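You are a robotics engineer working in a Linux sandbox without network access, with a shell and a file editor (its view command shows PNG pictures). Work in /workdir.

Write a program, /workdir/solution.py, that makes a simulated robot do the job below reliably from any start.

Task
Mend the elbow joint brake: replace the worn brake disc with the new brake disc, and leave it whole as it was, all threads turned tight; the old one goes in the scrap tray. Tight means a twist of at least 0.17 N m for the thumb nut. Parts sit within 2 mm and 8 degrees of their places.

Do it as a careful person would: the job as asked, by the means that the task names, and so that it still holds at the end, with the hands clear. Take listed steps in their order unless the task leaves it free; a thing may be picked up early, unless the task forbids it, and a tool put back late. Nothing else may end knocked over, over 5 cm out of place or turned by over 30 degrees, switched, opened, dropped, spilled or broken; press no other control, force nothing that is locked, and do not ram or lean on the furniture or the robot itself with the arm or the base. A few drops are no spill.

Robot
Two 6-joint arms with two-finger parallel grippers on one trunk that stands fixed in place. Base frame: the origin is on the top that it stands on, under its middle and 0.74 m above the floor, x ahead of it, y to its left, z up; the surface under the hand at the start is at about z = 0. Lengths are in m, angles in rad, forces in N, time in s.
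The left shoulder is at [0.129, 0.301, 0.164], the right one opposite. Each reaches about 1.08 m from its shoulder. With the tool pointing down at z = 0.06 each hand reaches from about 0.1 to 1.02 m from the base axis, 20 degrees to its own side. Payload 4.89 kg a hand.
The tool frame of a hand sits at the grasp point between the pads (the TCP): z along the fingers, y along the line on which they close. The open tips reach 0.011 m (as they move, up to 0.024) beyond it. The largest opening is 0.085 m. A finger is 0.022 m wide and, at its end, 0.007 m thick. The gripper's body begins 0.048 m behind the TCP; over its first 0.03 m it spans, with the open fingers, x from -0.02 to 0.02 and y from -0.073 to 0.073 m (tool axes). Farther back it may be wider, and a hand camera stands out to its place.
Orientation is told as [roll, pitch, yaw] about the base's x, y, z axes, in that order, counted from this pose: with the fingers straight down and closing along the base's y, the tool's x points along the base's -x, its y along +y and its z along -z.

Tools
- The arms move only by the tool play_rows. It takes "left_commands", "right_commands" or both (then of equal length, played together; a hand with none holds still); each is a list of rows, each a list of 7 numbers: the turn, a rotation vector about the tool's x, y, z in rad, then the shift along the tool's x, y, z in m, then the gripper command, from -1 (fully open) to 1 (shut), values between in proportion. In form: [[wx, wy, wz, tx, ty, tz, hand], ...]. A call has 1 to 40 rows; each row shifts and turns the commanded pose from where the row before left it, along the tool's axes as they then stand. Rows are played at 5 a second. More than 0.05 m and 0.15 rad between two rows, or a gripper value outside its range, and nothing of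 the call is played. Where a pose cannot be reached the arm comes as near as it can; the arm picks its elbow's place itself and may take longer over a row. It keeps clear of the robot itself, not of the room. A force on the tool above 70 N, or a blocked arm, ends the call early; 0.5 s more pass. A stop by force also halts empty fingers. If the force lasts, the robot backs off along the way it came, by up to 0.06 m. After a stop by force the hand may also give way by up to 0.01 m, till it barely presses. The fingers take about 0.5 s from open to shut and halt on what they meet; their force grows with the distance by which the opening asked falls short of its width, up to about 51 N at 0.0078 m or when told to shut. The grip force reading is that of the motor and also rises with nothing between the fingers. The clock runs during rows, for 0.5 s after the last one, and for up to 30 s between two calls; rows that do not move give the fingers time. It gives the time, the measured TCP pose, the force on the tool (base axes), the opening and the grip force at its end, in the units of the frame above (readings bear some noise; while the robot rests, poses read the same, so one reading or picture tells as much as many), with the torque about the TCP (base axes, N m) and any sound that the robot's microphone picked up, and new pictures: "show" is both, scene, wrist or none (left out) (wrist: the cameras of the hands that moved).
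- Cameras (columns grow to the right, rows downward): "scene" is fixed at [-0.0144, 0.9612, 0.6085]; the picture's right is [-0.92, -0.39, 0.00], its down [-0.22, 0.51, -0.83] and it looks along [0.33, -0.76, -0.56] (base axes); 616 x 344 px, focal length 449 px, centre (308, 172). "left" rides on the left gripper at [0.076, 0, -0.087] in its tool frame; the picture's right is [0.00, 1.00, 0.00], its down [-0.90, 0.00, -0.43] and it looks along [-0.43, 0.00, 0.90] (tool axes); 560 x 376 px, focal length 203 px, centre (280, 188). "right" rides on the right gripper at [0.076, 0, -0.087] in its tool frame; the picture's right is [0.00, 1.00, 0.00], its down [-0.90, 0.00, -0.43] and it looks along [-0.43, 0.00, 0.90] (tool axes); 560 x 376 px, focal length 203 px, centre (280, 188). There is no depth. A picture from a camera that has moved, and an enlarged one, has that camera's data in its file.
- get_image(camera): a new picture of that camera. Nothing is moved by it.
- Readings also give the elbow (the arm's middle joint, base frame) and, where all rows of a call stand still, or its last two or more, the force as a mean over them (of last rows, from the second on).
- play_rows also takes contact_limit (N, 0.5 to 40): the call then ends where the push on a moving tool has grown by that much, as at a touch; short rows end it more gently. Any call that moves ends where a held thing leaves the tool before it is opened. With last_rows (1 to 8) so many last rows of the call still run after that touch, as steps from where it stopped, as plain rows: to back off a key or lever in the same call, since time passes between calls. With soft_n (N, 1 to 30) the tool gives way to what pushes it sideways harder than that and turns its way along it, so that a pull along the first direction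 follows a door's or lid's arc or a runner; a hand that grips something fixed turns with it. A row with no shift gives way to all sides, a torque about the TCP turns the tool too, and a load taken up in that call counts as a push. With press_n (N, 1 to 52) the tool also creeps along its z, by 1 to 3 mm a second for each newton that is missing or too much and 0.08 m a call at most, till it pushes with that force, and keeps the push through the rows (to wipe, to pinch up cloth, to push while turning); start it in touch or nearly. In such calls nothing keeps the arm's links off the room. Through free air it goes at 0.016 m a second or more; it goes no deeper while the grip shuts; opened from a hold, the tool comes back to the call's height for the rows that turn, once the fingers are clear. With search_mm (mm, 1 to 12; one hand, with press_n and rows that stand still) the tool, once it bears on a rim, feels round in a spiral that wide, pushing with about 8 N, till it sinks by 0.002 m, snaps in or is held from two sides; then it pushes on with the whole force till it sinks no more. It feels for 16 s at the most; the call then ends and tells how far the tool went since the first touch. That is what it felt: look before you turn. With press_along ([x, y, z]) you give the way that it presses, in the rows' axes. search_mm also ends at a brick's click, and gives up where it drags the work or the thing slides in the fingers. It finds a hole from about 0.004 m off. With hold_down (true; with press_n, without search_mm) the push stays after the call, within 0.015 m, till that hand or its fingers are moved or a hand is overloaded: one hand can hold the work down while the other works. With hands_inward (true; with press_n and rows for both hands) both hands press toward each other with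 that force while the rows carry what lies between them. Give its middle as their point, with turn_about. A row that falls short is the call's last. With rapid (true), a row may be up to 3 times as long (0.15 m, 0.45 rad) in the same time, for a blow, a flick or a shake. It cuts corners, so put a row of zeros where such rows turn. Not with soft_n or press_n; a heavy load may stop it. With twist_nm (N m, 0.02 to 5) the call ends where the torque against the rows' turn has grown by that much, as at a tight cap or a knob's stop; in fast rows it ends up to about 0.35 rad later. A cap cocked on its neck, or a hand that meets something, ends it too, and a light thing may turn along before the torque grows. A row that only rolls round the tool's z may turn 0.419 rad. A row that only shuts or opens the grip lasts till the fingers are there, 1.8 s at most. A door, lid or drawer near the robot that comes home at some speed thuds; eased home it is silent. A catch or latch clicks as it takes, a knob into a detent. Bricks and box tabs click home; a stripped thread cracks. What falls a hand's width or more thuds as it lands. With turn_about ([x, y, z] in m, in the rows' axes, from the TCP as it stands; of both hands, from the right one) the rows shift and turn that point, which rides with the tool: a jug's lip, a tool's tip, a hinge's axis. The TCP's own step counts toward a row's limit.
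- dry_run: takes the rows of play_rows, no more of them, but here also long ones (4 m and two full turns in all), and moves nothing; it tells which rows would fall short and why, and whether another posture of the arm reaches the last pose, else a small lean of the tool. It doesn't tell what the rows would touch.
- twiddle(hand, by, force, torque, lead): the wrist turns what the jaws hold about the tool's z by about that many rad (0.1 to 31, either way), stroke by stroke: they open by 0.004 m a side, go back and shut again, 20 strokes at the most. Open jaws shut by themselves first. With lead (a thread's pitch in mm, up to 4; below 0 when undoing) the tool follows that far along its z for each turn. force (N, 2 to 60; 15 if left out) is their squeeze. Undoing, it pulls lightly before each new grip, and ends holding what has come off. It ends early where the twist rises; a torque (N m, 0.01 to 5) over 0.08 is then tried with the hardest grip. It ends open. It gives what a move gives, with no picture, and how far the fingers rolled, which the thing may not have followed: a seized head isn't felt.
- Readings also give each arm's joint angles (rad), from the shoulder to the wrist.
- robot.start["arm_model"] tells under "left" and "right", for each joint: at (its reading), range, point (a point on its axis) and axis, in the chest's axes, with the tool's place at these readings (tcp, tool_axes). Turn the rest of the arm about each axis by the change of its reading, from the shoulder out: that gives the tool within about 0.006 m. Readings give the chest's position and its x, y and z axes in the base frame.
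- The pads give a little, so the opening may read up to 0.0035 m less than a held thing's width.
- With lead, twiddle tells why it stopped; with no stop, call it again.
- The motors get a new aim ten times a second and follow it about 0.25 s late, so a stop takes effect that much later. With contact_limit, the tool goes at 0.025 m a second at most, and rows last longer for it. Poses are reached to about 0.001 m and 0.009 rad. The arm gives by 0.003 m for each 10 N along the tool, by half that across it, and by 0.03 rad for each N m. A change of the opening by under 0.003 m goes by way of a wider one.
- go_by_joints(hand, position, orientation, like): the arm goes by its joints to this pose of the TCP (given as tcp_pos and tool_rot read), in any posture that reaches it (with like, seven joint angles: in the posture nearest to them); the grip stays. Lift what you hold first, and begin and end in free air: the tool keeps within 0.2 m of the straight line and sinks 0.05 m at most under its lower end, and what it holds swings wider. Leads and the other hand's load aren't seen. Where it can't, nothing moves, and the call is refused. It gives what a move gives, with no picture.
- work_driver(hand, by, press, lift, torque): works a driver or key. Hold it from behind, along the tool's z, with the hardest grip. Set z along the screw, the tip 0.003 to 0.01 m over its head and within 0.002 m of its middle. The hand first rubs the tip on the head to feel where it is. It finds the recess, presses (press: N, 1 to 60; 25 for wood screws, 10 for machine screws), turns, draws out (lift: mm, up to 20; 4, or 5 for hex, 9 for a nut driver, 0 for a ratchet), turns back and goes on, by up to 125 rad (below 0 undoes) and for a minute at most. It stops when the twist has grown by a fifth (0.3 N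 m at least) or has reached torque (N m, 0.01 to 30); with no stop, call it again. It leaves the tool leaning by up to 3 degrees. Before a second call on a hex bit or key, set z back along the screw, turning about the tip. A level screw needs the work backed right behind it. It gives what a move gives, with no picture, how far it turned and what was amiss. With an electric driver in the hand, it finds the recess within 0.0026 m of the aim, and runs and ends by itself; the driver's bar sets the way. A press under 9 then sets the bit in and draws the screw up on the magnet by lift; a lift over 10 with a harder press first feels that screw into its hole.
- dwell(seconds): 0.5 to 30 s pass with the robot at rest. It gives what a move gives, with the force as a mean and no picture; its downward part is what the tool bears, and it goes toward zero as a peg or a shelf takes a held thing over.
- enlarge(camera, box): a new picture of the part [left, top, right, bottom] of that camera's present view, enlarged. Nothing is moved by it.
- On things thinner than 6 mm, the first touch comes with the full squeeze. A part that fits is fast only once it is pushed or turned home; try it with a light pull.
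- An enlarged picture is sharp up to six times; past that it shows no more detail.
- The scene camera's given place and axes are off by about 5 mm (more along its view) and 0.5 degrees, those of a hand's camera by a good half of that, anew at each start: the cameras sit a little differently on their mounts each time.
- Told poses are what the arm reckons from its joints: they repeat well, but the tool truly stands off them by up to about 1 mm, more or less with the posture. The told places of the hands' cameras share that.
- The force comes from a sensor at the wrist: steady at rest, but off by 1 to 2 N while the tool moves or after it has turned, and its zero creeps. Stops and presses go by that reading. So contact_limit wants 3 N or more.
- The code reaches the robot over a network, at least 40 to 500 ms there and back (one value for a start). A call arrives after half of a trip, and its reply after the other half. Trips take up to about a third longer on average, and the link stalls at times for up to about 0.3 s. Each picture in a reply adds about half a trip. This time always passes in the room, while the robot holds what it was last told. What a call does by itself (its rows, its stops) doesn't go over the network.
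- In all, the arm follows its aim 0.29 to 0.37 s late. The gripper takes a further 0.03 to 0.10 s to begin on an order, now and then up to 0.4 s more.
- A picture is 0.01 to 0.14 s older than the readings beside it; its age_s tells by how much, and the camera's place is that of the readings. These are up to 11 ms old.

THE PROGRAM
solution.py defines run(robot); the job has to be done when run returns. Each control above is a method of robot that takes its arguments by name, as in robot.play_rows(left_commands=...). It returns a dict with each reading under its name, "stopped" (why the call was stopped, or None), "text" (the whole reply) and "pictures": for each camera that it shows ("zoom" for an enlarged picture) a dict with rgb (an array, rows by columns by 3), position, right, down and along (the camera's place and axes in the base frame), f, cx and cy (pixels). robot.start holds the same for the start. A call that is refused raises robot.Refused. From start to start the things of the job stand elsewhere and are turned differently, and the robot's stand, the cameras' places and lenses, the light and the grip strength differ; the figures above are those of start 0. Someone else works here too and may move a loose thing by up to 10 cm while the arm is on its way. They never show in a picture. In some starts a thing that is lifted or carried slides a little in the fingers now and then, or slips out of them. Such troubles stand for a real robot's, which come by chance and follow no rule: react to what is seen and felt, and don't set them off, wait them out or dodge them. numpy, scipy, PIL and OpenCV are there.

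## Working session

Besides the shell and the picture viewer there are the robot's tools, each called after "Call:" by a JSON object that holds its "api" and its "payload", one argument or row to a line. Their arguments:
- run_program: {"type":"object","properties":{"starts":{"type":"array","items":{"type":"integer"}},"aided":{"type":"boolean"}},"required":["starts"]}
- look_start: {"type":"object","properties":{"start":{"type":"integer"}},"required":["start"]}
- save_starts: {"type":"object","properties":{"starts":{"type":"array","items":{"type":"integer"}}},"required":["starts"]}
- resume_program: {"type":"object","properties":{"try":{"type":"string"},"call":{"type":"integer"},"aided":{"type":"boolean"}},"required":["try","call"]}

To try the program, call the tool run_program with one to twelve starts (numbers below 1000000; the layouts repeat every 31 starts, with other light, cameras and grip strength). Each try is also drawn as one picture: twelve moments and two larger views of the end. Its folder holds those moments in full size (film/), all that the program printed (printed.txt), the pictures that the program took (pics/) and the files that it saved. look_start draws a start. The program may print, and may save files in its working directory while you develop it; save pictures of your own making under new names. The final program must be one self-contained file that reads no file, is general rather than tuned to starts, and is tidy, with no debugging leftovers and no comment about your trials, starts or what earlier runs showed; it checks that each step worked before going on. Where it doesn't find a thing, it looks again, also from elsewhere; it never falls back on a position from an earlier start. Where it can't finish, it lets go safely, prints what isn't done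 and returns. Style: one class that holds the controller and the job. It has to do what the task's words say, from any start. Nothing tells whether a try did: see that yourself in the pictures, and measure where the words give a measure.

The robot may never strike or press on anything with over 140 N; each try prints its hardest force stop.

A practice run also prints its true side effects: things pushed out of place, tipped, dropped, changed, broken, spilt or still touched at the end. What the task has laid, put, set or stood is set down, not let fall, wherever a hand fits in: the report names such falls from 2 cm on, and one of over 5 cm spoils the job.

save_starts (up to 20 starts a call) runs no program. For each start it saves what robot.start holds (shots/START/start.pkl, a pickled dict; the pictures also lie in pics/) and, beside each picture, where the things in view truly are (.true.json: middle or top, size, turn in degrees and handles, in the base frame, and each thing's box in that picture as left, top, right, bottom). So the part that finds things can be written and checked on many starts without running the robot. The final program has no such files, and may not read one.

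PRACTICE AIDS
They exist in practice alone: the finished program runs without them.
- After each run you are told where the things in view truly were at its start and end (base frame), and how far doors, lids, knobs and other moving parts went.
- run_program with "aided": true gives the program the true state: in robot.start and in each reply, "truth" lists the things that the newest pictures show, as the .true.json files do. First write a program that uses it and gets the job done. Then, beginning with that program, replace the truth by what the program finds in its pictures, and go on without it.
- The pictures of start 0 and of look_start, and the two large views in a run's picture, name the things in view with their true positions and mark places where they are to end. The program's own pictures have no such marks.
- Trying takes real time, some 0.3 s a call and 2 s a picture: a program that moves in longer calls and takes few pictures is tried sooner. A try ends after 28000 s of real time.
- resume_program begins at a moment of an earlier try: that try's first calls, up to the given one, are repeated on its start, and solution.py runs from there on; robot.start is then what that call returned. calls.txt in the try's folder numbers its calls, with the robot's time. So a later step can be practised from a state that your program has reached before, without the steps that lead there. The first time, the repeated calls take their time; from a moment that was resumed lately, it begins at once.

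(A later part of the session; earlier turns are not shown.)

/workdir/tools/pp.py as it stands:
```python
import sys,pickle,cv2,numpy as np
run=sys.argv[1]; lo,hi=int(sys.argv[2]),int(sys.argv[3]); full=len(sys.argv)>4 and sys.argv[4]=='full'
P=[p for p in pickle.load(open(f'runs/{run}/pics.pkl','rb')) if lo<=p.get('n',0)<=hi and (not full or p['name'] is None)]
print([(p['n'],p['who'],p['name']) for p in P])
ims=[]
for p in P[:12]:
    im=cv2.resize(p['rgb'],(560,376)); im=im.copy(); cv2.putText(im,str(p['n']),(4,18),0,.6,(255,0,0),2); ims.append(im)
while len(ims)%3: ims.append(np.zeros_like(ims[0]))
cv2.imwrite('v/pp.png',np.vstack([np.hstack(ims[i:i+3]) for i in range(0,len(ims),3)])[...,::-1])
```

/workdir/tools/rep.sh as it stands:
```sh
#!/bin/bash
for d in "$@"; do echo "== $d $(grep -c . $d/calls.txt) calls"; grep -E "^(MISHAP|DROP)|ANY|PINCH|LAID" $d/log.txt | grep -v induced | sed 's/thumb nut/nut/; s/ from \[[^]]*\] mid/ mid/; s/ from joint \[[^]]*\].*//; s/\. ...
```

View /workdir/runs/026_start2/film.png

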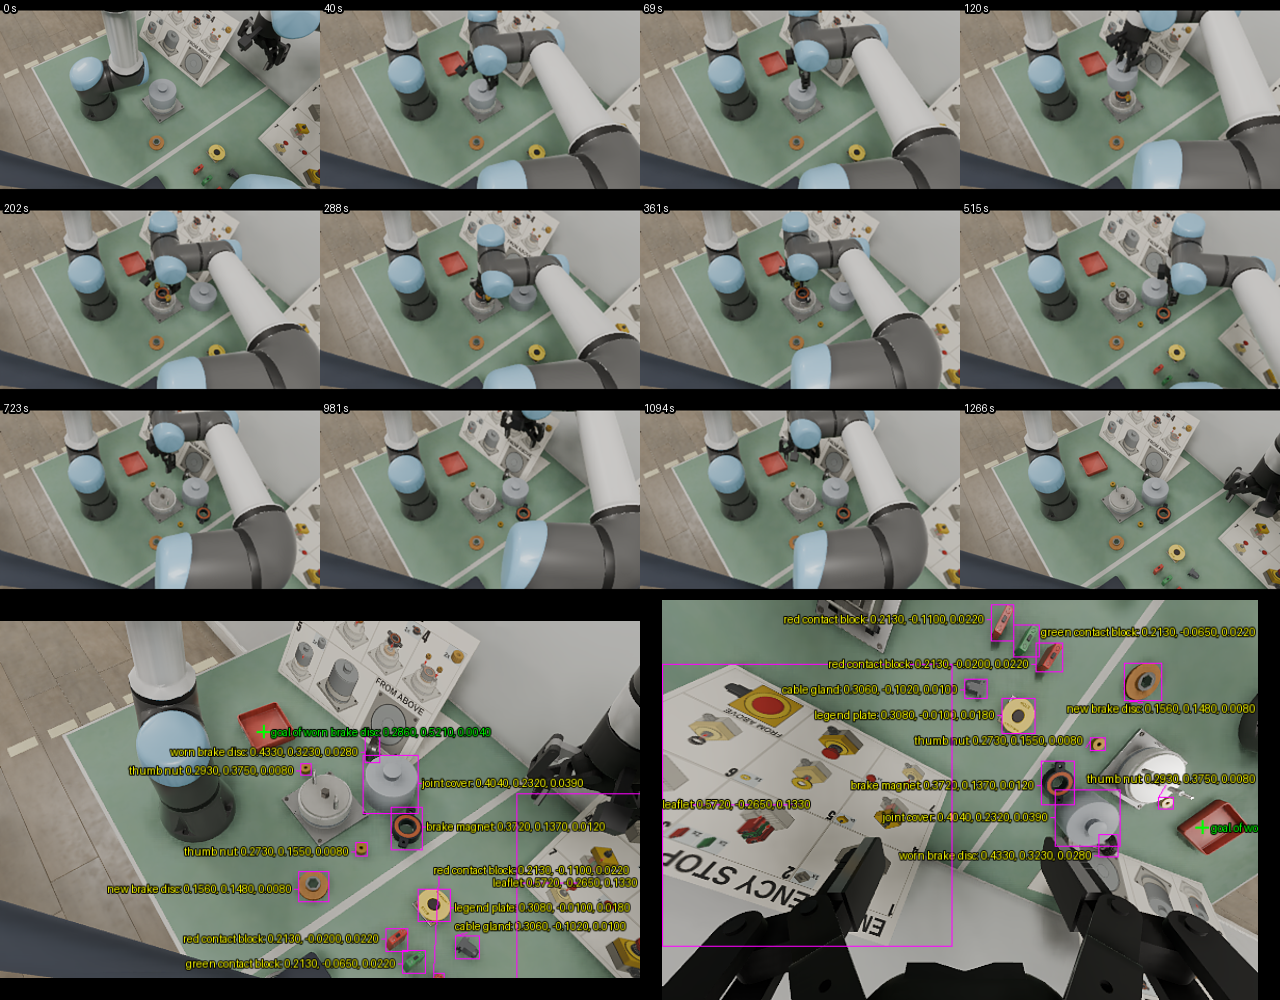

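```bash
cd /workdir && python tools/pp.py 026_start2 325 355; cat tools/tg.py; N=99 W=125 tools/rep.sh runs/026_start0 | grep -v "share 0.0[0-3]" | tail -n +31
```

```text
[(335, 'find_lying', None), (338, 'find_lying', None), (341, 'find_lying', None), (347, 'examine', 'worn disc'), (350, 'examine', 'worn disc'), (353, 'examine', 'worn disc')]
import sys,time; sys.path[:0]=['tools','.']
from nutdim import *
def world(run,n):
    b,P,pic=offline(run,10); b.hand='right'
    for a in b.arms.values(): a.base=np.r_[a.base[:2],.164]
    b.draw_map([pic(k) for k in sorted(P)[:5]]) if b.cover.pose is not None else None
    return b
def setup(run,n):
    b0,P,pic=offline(run,20); b0.hand='right'
    for a in b0.arms.values(): a.base=np.r_[a.base[:2],.164]
    b0.draw_map([pic(k) for k in sorted(P)[:5]])
    b,P,pic=offline(run,n); b.map=b0.map; b.hand='right'; b.housing.pose=b.joint
    for a in b.arms.values(): a.base=np.r_[a.base[:2],.164]
    b.can_reach=lambda *g:True; b.mishap_poses=[]
    return b
def rest(b,part,xy,tilt,head,floor=0,spin=0):
    p=np.array([*xy,0,tilt*np.cos(head),tilt*np.sin(head),spin]); p[2]=floor-b.heights(part.hull,p).min(); return p
def trial(b,part,pose,tag):
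    part.pose=pose; part.lost=True; part.mounted=False; b.held=None; t=time.process_time()
    for k,pinch in enumerate(part.pinches):
        *line,part.width,part.opening=pinch
        poses,cost=b.righting_grips(part,*line); g=b.choose(poses,part,cost)
        if g is not None: break
    else: print(tag,'NO GRIP'); return
    i=np.argmin(abs(poses-g).sum(1)); part.in_hand=b.compose(b.invert(g),pose); b.held=part; b.arm.aim=g+.012*b.Z; t1=time.process_time()-t
    lean=lambda g:np.degrees(np.arcsin(-b.frame(g).apply((1,0,0))[2]))
    out=f"{tag}: pinch {k} n={len(poses)} cost {cost[i]:.2f} lean {lean(g):.0f} tilt {np.degrees(b.tilt(g)):.0f} roll {b.roll(g):.1f} room {np.round(b.room(g[None],part)[:,0]*1000).tolist()}"
    def sd(goal):
        p=b.compose(goal,part.in_hand); r=b.route(goal+.012*b.Z)
        print(out,f"| park {np.round(goal[:2],2)} lean {lean(goal):.0f} roll {b.roll(goal):.1f} room {np.round(b.room(goal[None],part)[:,0]*1000).tolist()} part tilt {np.degrees(b.tilt(p)):.0f} low {b.heights(part.hull,p).min()*1000:.1f} route z {r[0][2]*1000:.0f} {t1:.1f}s {time.process_time()-t-t1:.1f}s")
    b.set_down=sd; b.park(); b.held=None
if __name__=='__main__':
    b=setup(sys.argv[1],int(sys.argv[2])); print(np.round(b.joint,3),[(p.name,p.mounted,np.round(p.pose[:3],3).tolist()) for p in b.parts])
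    J=b.joint[:2]
    for part in(b.new_disc,b.magnet,b.nuts[0],b.cover):
        old=part.pose
        for tag,xy,tilt,head,floor in(('flip',(.2,.08),np.pi,0,0),('flip by joint',J+(0,-.065-part.radius-.003),np.pi,0,0),('side',(.2,.08),np.pi/2,.5,0),('side2',(.2,.08),np.pi/2,3.5,0),('t20',(.2,.08),.35,1,0)):
            trial(b,part,rest(b,part,xy,tilt,head,floor),part.name[-6:]+' '+tag)
        part.pose=old
    n=b.nuts[0]
    for tag,xy,tilt,head,floor in(('plate up',J+(.048,.048),.01,0,.006),('plate side',J+(.048,.048),1.57,0,.006),('housing flip',J+(.03,0),3.14,0,.05),('housing side',J+(.03,0),1.57,1,.05)):
        trial(b,n,rest(b,n,xy,tilt,head,floor),'nut '+tag)
    n.pose=old
    trial(b,b.new_disc,rest(b,b.new_disc,J,.28,1,.056),'disc on shaft')
    trial(b,b.new_disc,rest(b,b.new_disc,J,2.9,1,.058),'disc flip on shaft')
MISHAP call 1203 the worn disc slipped out of the fingers
   ANY 1232 worn disc mid [61, 1.3, 28.1] tilt 101 share 0.11 T [0.061, 0.001, 0.027] t100
   PINCH worn disc w=55.9/56.0 hand tilt 24 room
   LAID worn disc tilt 52 hand 68 low 1.0 at
   ANY 1333 worn disc mid [77.7, 21.9, 7.7] tilt 1 share 0.15 T [0.078, 0.022, 0.008] t0
DROP new disc
   ANY 1431 new disc mid [227.5, 371.1, 7.8] tilt 1 share 0.28 T [0.227, 0.371, 0.008] t0
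MISHAP call 1507 the first nut slipped out of the fingers
   ANY 1532 first nut mid [295.7, 166.2, 12.7] tilt 90 share 0.17 T [0.296, 0.166, 0.012] t90
   PINCH first nut w=22.8/22.8 hand tilt 20 room
   LAID first nut tilt 3 hand 67 low 4.6 at
   ANY 1579 first nut mid [72.3, 16.4, 7.7] tilt 2 share 0.16 T [0.072, 0.016, 0.008] t0
MISHAP call 1598 no hand can get at the first nut
   ANY 1627 first nut mid [71.9, 16.4, 7.7] tilt 1 share 0.17 T [0.072, 0.016, 0.008] t0
MISHAP call 1646 no hand can get at the first nut
   ANY 1675 first nut mid [72.3, 17.1, 7.9] tilt 5 share 0.17 T [0.072, 0.016, 0.008] t0
   PINCH first nut w=22.8/22.8 hand tilt 35 room
MISHAP call 1742 there is no free place for the first nut
   LAID first nut tilt 0 hand 39 low 0.6 at
   ANY 1778 first nut mid [112.1, 14.8, 7.9] tilt 1 share 0.29 T [0.112, 0.015, 0.008] t0
```

View /workdir/v/pp.png

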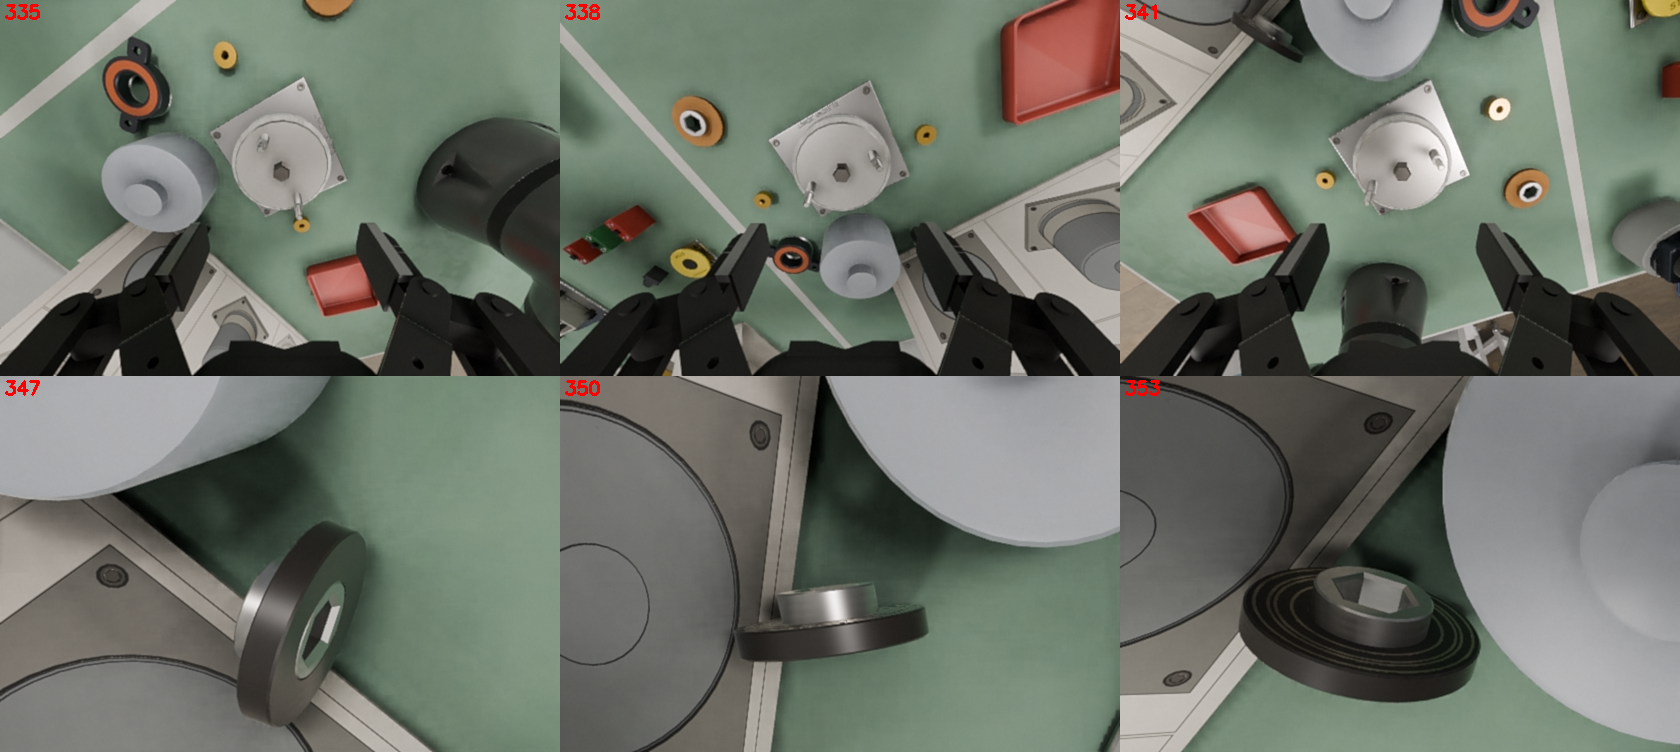

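```bash
cd /workdir && grep -n -B16 -A3 "does not go on" runs/026_start18/log.txt | cut -c1-210; grep -A40 "does not go on" runs/026_start18/log.txt | grep -E "INHAND|mount/|put_on/|FIT" | cut -c1-200; for s in 3 6 10; do echo == $s; grep -B4 -E "MISHAP.*(met something|did not close)" runs/026_start$s/log.txt | cut -c1-190;  grep -B25 -E "MISHAP.*(met something|did not close)" runs/026_start$s/log.txt | grep ANY | cut -c1-190; done
```

```text
406- 640 t1157 r travel/set_fingers n1  p=511.4,-27.7,134.6 r=-0.003,-0.000,0.827 F=0,-0,-1 Tz=-0.01 w=78.4
407- 641 t1162 r grasp/travel n18 conta=8 p=511.5,-28.4,61.9 r=-0.003,-0.000,0.827 F=-1,0,0 Tz=-0.01 w=78.4
408-   FIT 642 inspect magnet [511.6, -28.3, 0.0] [0.0, 0.0, 47.5] d=[-0.1, -0.1, 0.0] share 0.70 TRUE [0.512, -0.027, 0.012] y47.0 t0 [0.0, 0.024]
409- 643 t1164 r go_down/settle n1  p=511.4,-28.1,57.4 r=-0.004,0.001,0.827 F=-1,0,0 Tz=0.0 w=78.4
410- 644 t1166 r grasp/go_down n8 conta=6 p=511.1,-28.6,28.0 r=-0.003,-0.000,0.827 F=0,0,0 Tz=0.01 w=78.4
411- 645 t1168 r close_on/set_fingers n1  p=510.9,-28.5,28.3 r=-0.001,0.001,0.827 F=0,0,2 Tz=-0.03 w=57.6
412-   FIT 646 see_in_hand magnet [511.3, -28.0, -0.0] [-0.4, 0.4, 47.6] d=[-0.1, 0.1, -0.0] share 0.68 TRUE [0.511, -0.027, 0.012] y47.0 t0 [0.0, 0.024]
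413-   INHAND magnet was [0.72, 0.0, -28.28] [0.0, -0.1, 0.1] seen [1.11, 0.23, -28.07] [0.0, 0.4, 0.2]
414- 647 t1170 r lift/lift n4 conta=30 p=511.1,-28.1,39.4 r=-0.001,0.001,0.827 F=-0,-0,-4 Tz=-0.01 w=57.6
415- 648 t1172 r put_on/travel n4  p=510.6,-28.2,132.1 r=-0.002,0.002,0.827 F=0,0,-4 Tz=-0.01 w=57.6
416- 649 t1176 r put_on/travel n17  p=322.9,225.5,131.3 r=-0.004,-0.000,-1.569 F=3,-6,0 Tz=-0.05 w=57.6
417-   FIT 650 see_in_hand magnet [323.1, 225.0, 103.8] [0.1, 0.0, -89.8] d=[0.2, 0.4, 0.8] share 0.65 TRUE [0.323, 0.226, 0.116] y-90.0 t0 [0.103, 0.128]
418-   INHAND magnet was [0.72, 0.0, -28.28] [0.0, -0.1, 0.1] seen [0.86, 0.15, -28.16] [0.0, 0.4, 0.1]
419- 651 t1178 r put_on/settle n1  p=323.0,225.3,131.5 r=-0.003,-0.000,-1.567 F=3,-6,-0 Tz=-0.05 w=57.6
420- 652 t1181 r mount/put_on n13 conta=10 p=322.8,225.6,103.6 r=-0.003,-0.000,-1.567 F=-1,0,-3 Tz=0.02 w=57.6 stopped in row 9 
421- 653 t1182 r lift/lift n4 conta=30 p=322.3,225.3,115.6 r=-0.003,-0.000,-1.567 F=0,-0,-4 Tz=-0.02 w=57.6
422:MISHAP call 653 the magnet does not go on
423- 660 t1185 r set_down/travel n1  p=322.5,225.4,131.5 r=-0.002,-0.000,-1.567 F=0,0,-4 Tz=-0.03 w=57.6
424- 661 t1191 r set_down/travel n22  p=382.4,102.7,131.1 r=-0.006,-0.002,1.578 F=-3,7,-9 Tz=0.05 w=57.6
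425- 662 t1196 r set_down/travel n23 conta=8 p=382.1,103.1,41.3 r=-0.005,-0.002,1.576 F=0,0,-4 Tz=0.02 w=57.6
   FIT 697 inspect magnet [382.3, 104.2, 0.0] [0.0, 0.0, 90.4] d=[-0.6, -0.1, 0.0] share 0.80 TRUE [0.382, 0.105, 0.012] y90.0 t0 [0.0, 0.024]
   FIT 702 see_in_hand magnet [381.6, 103.8, 0.1] [0.0, 0.0, 90.5] d=[-0.0, -0.5, 0.1] share 0.77 TRUE [0.382, 0.104, 0.012] y90.0 t0 [0.0, 0.024]
   INHAND magnet was [-0.6, 0.0, -27.59] [0.1, 0.3, -1.2] seen [-0.78, 0.24, -27.83] [0.1, 0.3, -1.1]
 704 t1277 r put_on/travel n4  p=381.5,104.2,132.1 r=0.004,0.000,1.599 F=-0,1,-4 Tz=-0.01 w=57.6
 705 t1282 r put_on/travel n22  p=322.7,224.0,132.2 r=-0.002,0.005,-1.546 F=3,-7,1 Tz=-0.07 w=57.6
   FIT 706 see_in_hand magnet [322.8, 225.7, 104.8] [0.8, 0.2, -89.9] d=[0.2, 1.2, 0.2] share 0.65 TRUE [0.323, 0.226, 0.116] y-90.0 t0 [0.104, 0.129]
   INHAND magnet was [-0.6, 0.0, -27.59] [0.1, 0.3, -1.2] seen [-1.54, 0.09, -27.41] [0.1, 0.9, -1.3]
 707 t1284 r put_on/settle n1  p=322.0,222.9,130.7 r=-0.014,0.004,-1.545 F=3,-6,1 Tz=-0.07 w=57.6
 708 t1285 r put_on/settle n1  p=323.0,222.5,130.7 r=-0.014,0.004,-1.545 F=3,-7,1 Tz=-0.09 w=57.6
 709 t1289 r mount/put_on n13 conta=10 p=323.1,223.3,86.2 r=-0.014,0.004,-1.545 F=1,-0,-3 Tz=0.01 w=57.6 stopped in row 13 
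   FIT 713 inspect magnet [323.0, 224.0, 58.2] [0.0, 0.0, -89.6] d=[0.0, -0.3, 0.0] share 0.61 TRUE [0.323, 0.225, 0.07] y-90.0 t0 [0.058, 0.082]
== 3
 155 t295 r travel/set_fingers n1  p=314.7,105.1,132.9 r=0.449,-0.755,0.515 F=8,-4,-6 Tz=0.85 w=38.5
 156 t301 r grasp/travel n22 conta=8 p=314.7,104.4,47.2 r=0.449,-0.755,0.515 F=0,0,0 Tz=0.01 w=38.5
 157 t302 r go_down/settle n1  p=318.7,106.4,44.2 r=0.449,-0.755,0.515 F=-1,-0,0 Tz=-0.01 w=38.5
 158 t306 r grasp/go_down n8 conta=6 p=334.5,121.2,41.2 r=0.454,-0.758,0.515 F=1,0,0 Tz=0.03 w=38.5 the right forearm leant on something, up to 72 N hardest press of base, trunk or arm so fa
MISHAP call 158 the fingers met something on the way to the first thumb nut
   ANY 145 first thumb nut from [347.0, 124.0, -4.0] mid [347.0, 124.0, 6.8] tilt 179 share 0.22 23.1s TRUE [0.347, 0.125, 0.008] y-140.0 t180 [0.0, 0.015]
== 6
 299 t649 l go_down/settle n1  p=352.1,350.3,30.4 r=-1.073,-0.020,1.557 F=-1,1,-0 Tz=0.11 w=38.4
 300 t650 l go_down/settle n1  p=351.8,350.1,35.0 r=-1.073,-0.020,1.557 F=-1,0,-0 Tz=0.09 w=38.4
 301 t652 l go_down/settle n1  p=350.9,349.6,36.7 r=-1.073,-0.020,1.557 F=-0,1,-1 Tz=0.01 w=38.4
 302 t654 l grasp/go_down n8 conta=6 p=352.4,328.4,26.4 r=-1.073,-0.018,1.557 F=-0,-1,1 Tz=0.06 w=38.0 stopped in row 8 
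MISHAP call 302 the fingers met something on the way to the second thumb nut
--
 1045 t2380 l go_down/settle n1  p=73.4,134.0,58.8 r=0.119,0.126,0.525 F=-0,-0,0 Tz=-0.04 w=37.6
 1046 t2382 l grasp/go_down n8 conta=6 p=69.5,138.1,29.4 r=0.119,0.126,0.525 F=1,1,1 Tz=0.06 w=37.6
 1047 t2384 l close_on/set_fingers n1  p=69.7,137.5,30.4 r=0.120,0.124,0.525 F=1,0,4 Tz=0.01 w=19.2
   PINCH first thumb nut w=19.2/22.8 hand tilt 10 room [-3.0, 35.0]
MISHAP call 1047 the fingers did not close on the first thumb nut
   ANY 284 second thumb nut from [351.0, 310.0, -4.0] mid [352.5, 309.7, 5.0] tilt 178 share 0.18 30.4s TRUE [0.353, 0.309, 0.008] y-94.0 t180 [0.0, 0.015]
   ANY 1004 first thumb nut from [232.0, 36.0, -4.0] mid [232.1, 36.3, 4.9] tilt 1 share 0.00 31.6s TRUE [0.233, 0.036, 0.008] y11.0 t0 [0.0, 0.015]
   ANY 1017 first thumb nut from [230.0, 36.0, -4.0] mid [231.9, 36.1, 5.1] tilt 1 share 0.00 30.7s TRUE [0.233, 0.036, 0.008] y11.0 t0 [0.0, 0.015]
   ANY 1030 first thumb nut from [232.0, 36.0, -4.0] mid [232.1, 36.5, 4.4] tilt 3 share 0.00 30.2s TRUE [0.233, 0.036, 0.008] y11.0 t0 [0.0, 0.015]
== 10
 400 t683 r go_down/settle n1  p=269.9,108.5,49.4 r=0.614,-0.371,1.049 F=0,-0,0 Tz=-0.01 w=38.5
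 401 t685 r grasp/go_down n8 conta=6 p=280.0,125.7,26.9 r=0.614,-0.371,1.049 F=0,-0,-0 Tz=0.05 w=38.5
 402 t686 r close_on/set_fingers n1  p=280.0,125.6,26.8 r=0.624,-0.371,1.047 F=-0,0,-0 Tz=0.01 w=0.0
   PINCH first thumb nut w=0.0/22.8 hand tilt 42 room [9.0, 60.0]
MISHAP call 402 the fingers did not close on the first thumb nut
   ANY 386 first thumb nut from [283.0, 131.0, -4.0] mid [283.6, 131.4, 7.4] tilt 179 share 0.27 29.4s TRUE [0.283, 0.132, 0.008] y164.0 t180 [0.0, 0.015]
```

```bash
cd /workdir && grep -l "leant on\|hardest press" runs/02[3-6]*/log.txt; grep -h "leant on\|hardest press" runs/02[5-6]*/log.txt | cut -c1-330 | head; grep -n "leant" -r runs/026_start3/*.txt | cut -c1-600 | head -3; sed -n '/ANY 145/,/ANY/p' runs/026_start3/log.txt | cut -c1-170 | head -24; ls runs/026_start3 | grep -v fit_; sed -n 156,162p runs/026_start3/calls.txt | cut -c1-300
```

```text
runs/024_start14/log.txt
runs/026_start3/log.txt
 158 t306 r grasp/go_down n8 conta=6 p=334.5,121.2,41.2 r=0.454,-0.758,0.515 F=1,0,0 Tz=0.03 w=38.5 the right forearm leant on something, up to 72 N hardest press of base, trunk or arm so far: 72 N stops so far: 1 stopped in row 8 the arm was blocked (forearm on something outside)
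 159 t307 r free_hand/set_fingers n1  p=334.5,121.2,41.3 r=0.456,-0.757,0.517 F=1,0,-0 Tz=0.02 w=50.4 hardest press of base, trunk or arm so far: 72 N stops so far: 1
 168 t311 r find_lying/travel n3  p=333.4,120.7,133.7 r=0.456,-0.757,0.517 F=1,0,-1 Tz=0.02 w=50.4 hardest press of base, trunk or arm so far: 72 N stops so far: 1
 169 t313 r find_lying/travel n7  p=346.8,124.1,169.9 r=-0.001,-0.002,0.864 F=-3,1,2 Tz=-0.02 w=50.4 hardest press of base, trunk or arm so far: 72 N stops so far: 1
 170 t315 r travel/set_fingers n1  p=346.8,124.0,170.1 r=0.000,0.000,0.864 F=-3,1,3 Tz=-0.01 w=85.3 hardest press of base, trunk or arm so far: 72 N stops so far: 1
 173 t319 r find_lying/travel n11  p=347.0,124.1,169.9 r=-0.003,0.003,-0.705 F=5,-3,-2 Tz=-0.02 w=85.3 hardest press of base, trunk or arm so far: 72 N stops so far: 1
 176 t325 r find_lying/travel n22  p=347.0,124.1,169.7 r=-0.000,0.003,2.442 F=-8,5,6 Tz=0.05 w=85.3 hardest press of base, trunk or arm so far: 72 N stops so far: 1
 182 t330 r examine/travel n11  p=347.0,124.0,169.6 r=0.002,-0.001,0.865 F=-2,1,3 Tz=0.0 w=85.3 hardest press of base, trunk or arm so far: 72 N stops so far: 1
 185 t334 r examine/travel n11  p=346.8,123.7,170.2 r=-0.003,-0.002,-0.705 F=5,-3,-2 Tz=-0.02 w=85.3 hardest press of base, trunk or arm so far: 72 N stops so far: 1
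 188 t340 r examine/travel n22  p=346.8,123.6,170.0 r=0.002,-0.001,2.445 F=-7,5,6 Tz=0.04 w=85.3 hardest press of base, trunk or arm so far: 72 N stops so far: 1
runs/026_start3/log.txt:118: 158 t306 r grasp/go_down n8 conta=6 p=334.5,121.2,41.2 r=0.454,-0.758,0.515 F=1,0,0 Tz=0.03 w=38.5 the right forearm leant on something, up to 72 N hardest press of base, trunk or arm so far: 72 N stops so far: 1 stopped in row 8 the arm was blocked (forearm on something outside)
   ANY 145 first thumb nut from [347.0, 124.0, -4.0] mid [347.0, 124.0, 6.8] tilt 179 share 0.22 23.1s TRUE [0.347, 0.125, 0.008] y-140.0 t180 [0.0, 0.015]
 154 t294 r grasp/travel n15  p=314.7,105.0,133.0 r=0.449,-0.755,0.515 F=8,-4,-6 Tz=0.81 w=85.3
 155 t295 r travel/set_fingers n1  p=314.7,105.1,132.9 r=0.449,-0.755,0.515 F=8,-4,-6 Tz=0.85 w=38.5
 156 t301 r grasp/travel n22 conta=8 p=314.7,104.4,47.2 r=0.449,-0.755,0.515 F=0,0,0 Tz=0.01 w=38.5
 157 t302 r go_down/settle n1  p=318.7,106.4,44.2 r=0.449,-0.755,0.515 F=-1,-0,0 Tz=-0.01 w=38.5
 158 t306 r grasp/go_down n8 conta=6 p=334.5,121.2,41.2 r=0.454,-0.758,0.515 F=1,0,0 Tz=0.03 w=38.5 the right forearm leant on something, up to 72 N hardest press of base
MISHAP call 158 the fingers met something on the way to the first thumb nut
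 159 t307 r free_hand/set_fingers n1  p=334.5,121.2,41.3 r=0.456,-0.757,0.517 F=1,0,-0 Tz=0.02 w=50.4 hardest press of base, trunk or arm so far: 72 N stops so far: 1
 168 t311 r find_lying/travel n3  p=333.4,120.7,133.7 r=0.456,-0.757,0.517 F=1,0,-1 Tz=0.02 w=50.4 hardest press of base, trunk or arm so far: 72 N stops so far: 1
 169 t313 r find_lying/travel n7  p=346.8,124.1,169.9 r=-0.001,-0.002,0.864 F=-3,1,2 Tz=-0.02 w=50.4 hardest press of base, trunk or arm so far: 72 N stops so far: 1
 170 t315 r travel/set_fingers n1  p=346.8,124.0,170.1 r=0.000,0.000,0.864 F=-3,1,3 Tz=-0.01 w=85.3 hardest press of base, trunk or arm so far: 72 N stops so far: 1
 173 t319 r find_lying/travel n11  p=347.0,124.1,169.9 r=-0.003,0.003,-0.705 F=5,-3,-2 Tz=-0.02 w=85.3 hardest press of base, trunk or arm so far: 72 N stops so far: 1
 176 t325 r find_lying/travel n22  p=347.0,124.1,169.7 r=-0.000,0.003,2.442 F=-8,5,6 Tz=0.05 w=85.3 hardest press of base, trunk or arm so far: 72 N stops so far: 1
 182 t330 r examine/travel n11  p=347.0,124.0,169.6 r=0.002,-0.001,0.865 F=-2,1,3 Tz=0.0 w=85.3 hardest press of base, trunk or arm so far: 72 N stops so far: 1
 185 t334 r examine/travel n11  p=346.8,123.7,170.2 r=-0.003,-0.002,-0.705 F=5,-3,-2 Tz=-0.02 w=85.3 hardest press of base, trunk or arm so far: 72 N stops so far: 1
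 188 t340 r examine/travel n22  p=346.8,123.6,170.0 r=0.002,-0.001,2.445 F=-7,5,6 Tz=0.04 w=85.3 hardest press of base, trunk or arm so far: 72 N stops so far: 1
   ANY 183 first thumb nut from [347.0, 124.0, -4.0] mid [347.1, 124.0, 6.6] tilt 179 share 0.25 24.4s TRUE [0.347, 0.125, 0.008] y-140.0 t180 [0.0, 0.015]
calls.txt
film
film.png
log.txt
pics
pics.pkl
printed.txt
solution.py
states.pkl
156 300.6 s play_rows
157 301.8 s play_rows
158 305.5 s play_rows
159 306.9 s play_rows
160 307.2 s dry_run
161 307.4 s dry_run
162 307.8 s dry_run
```

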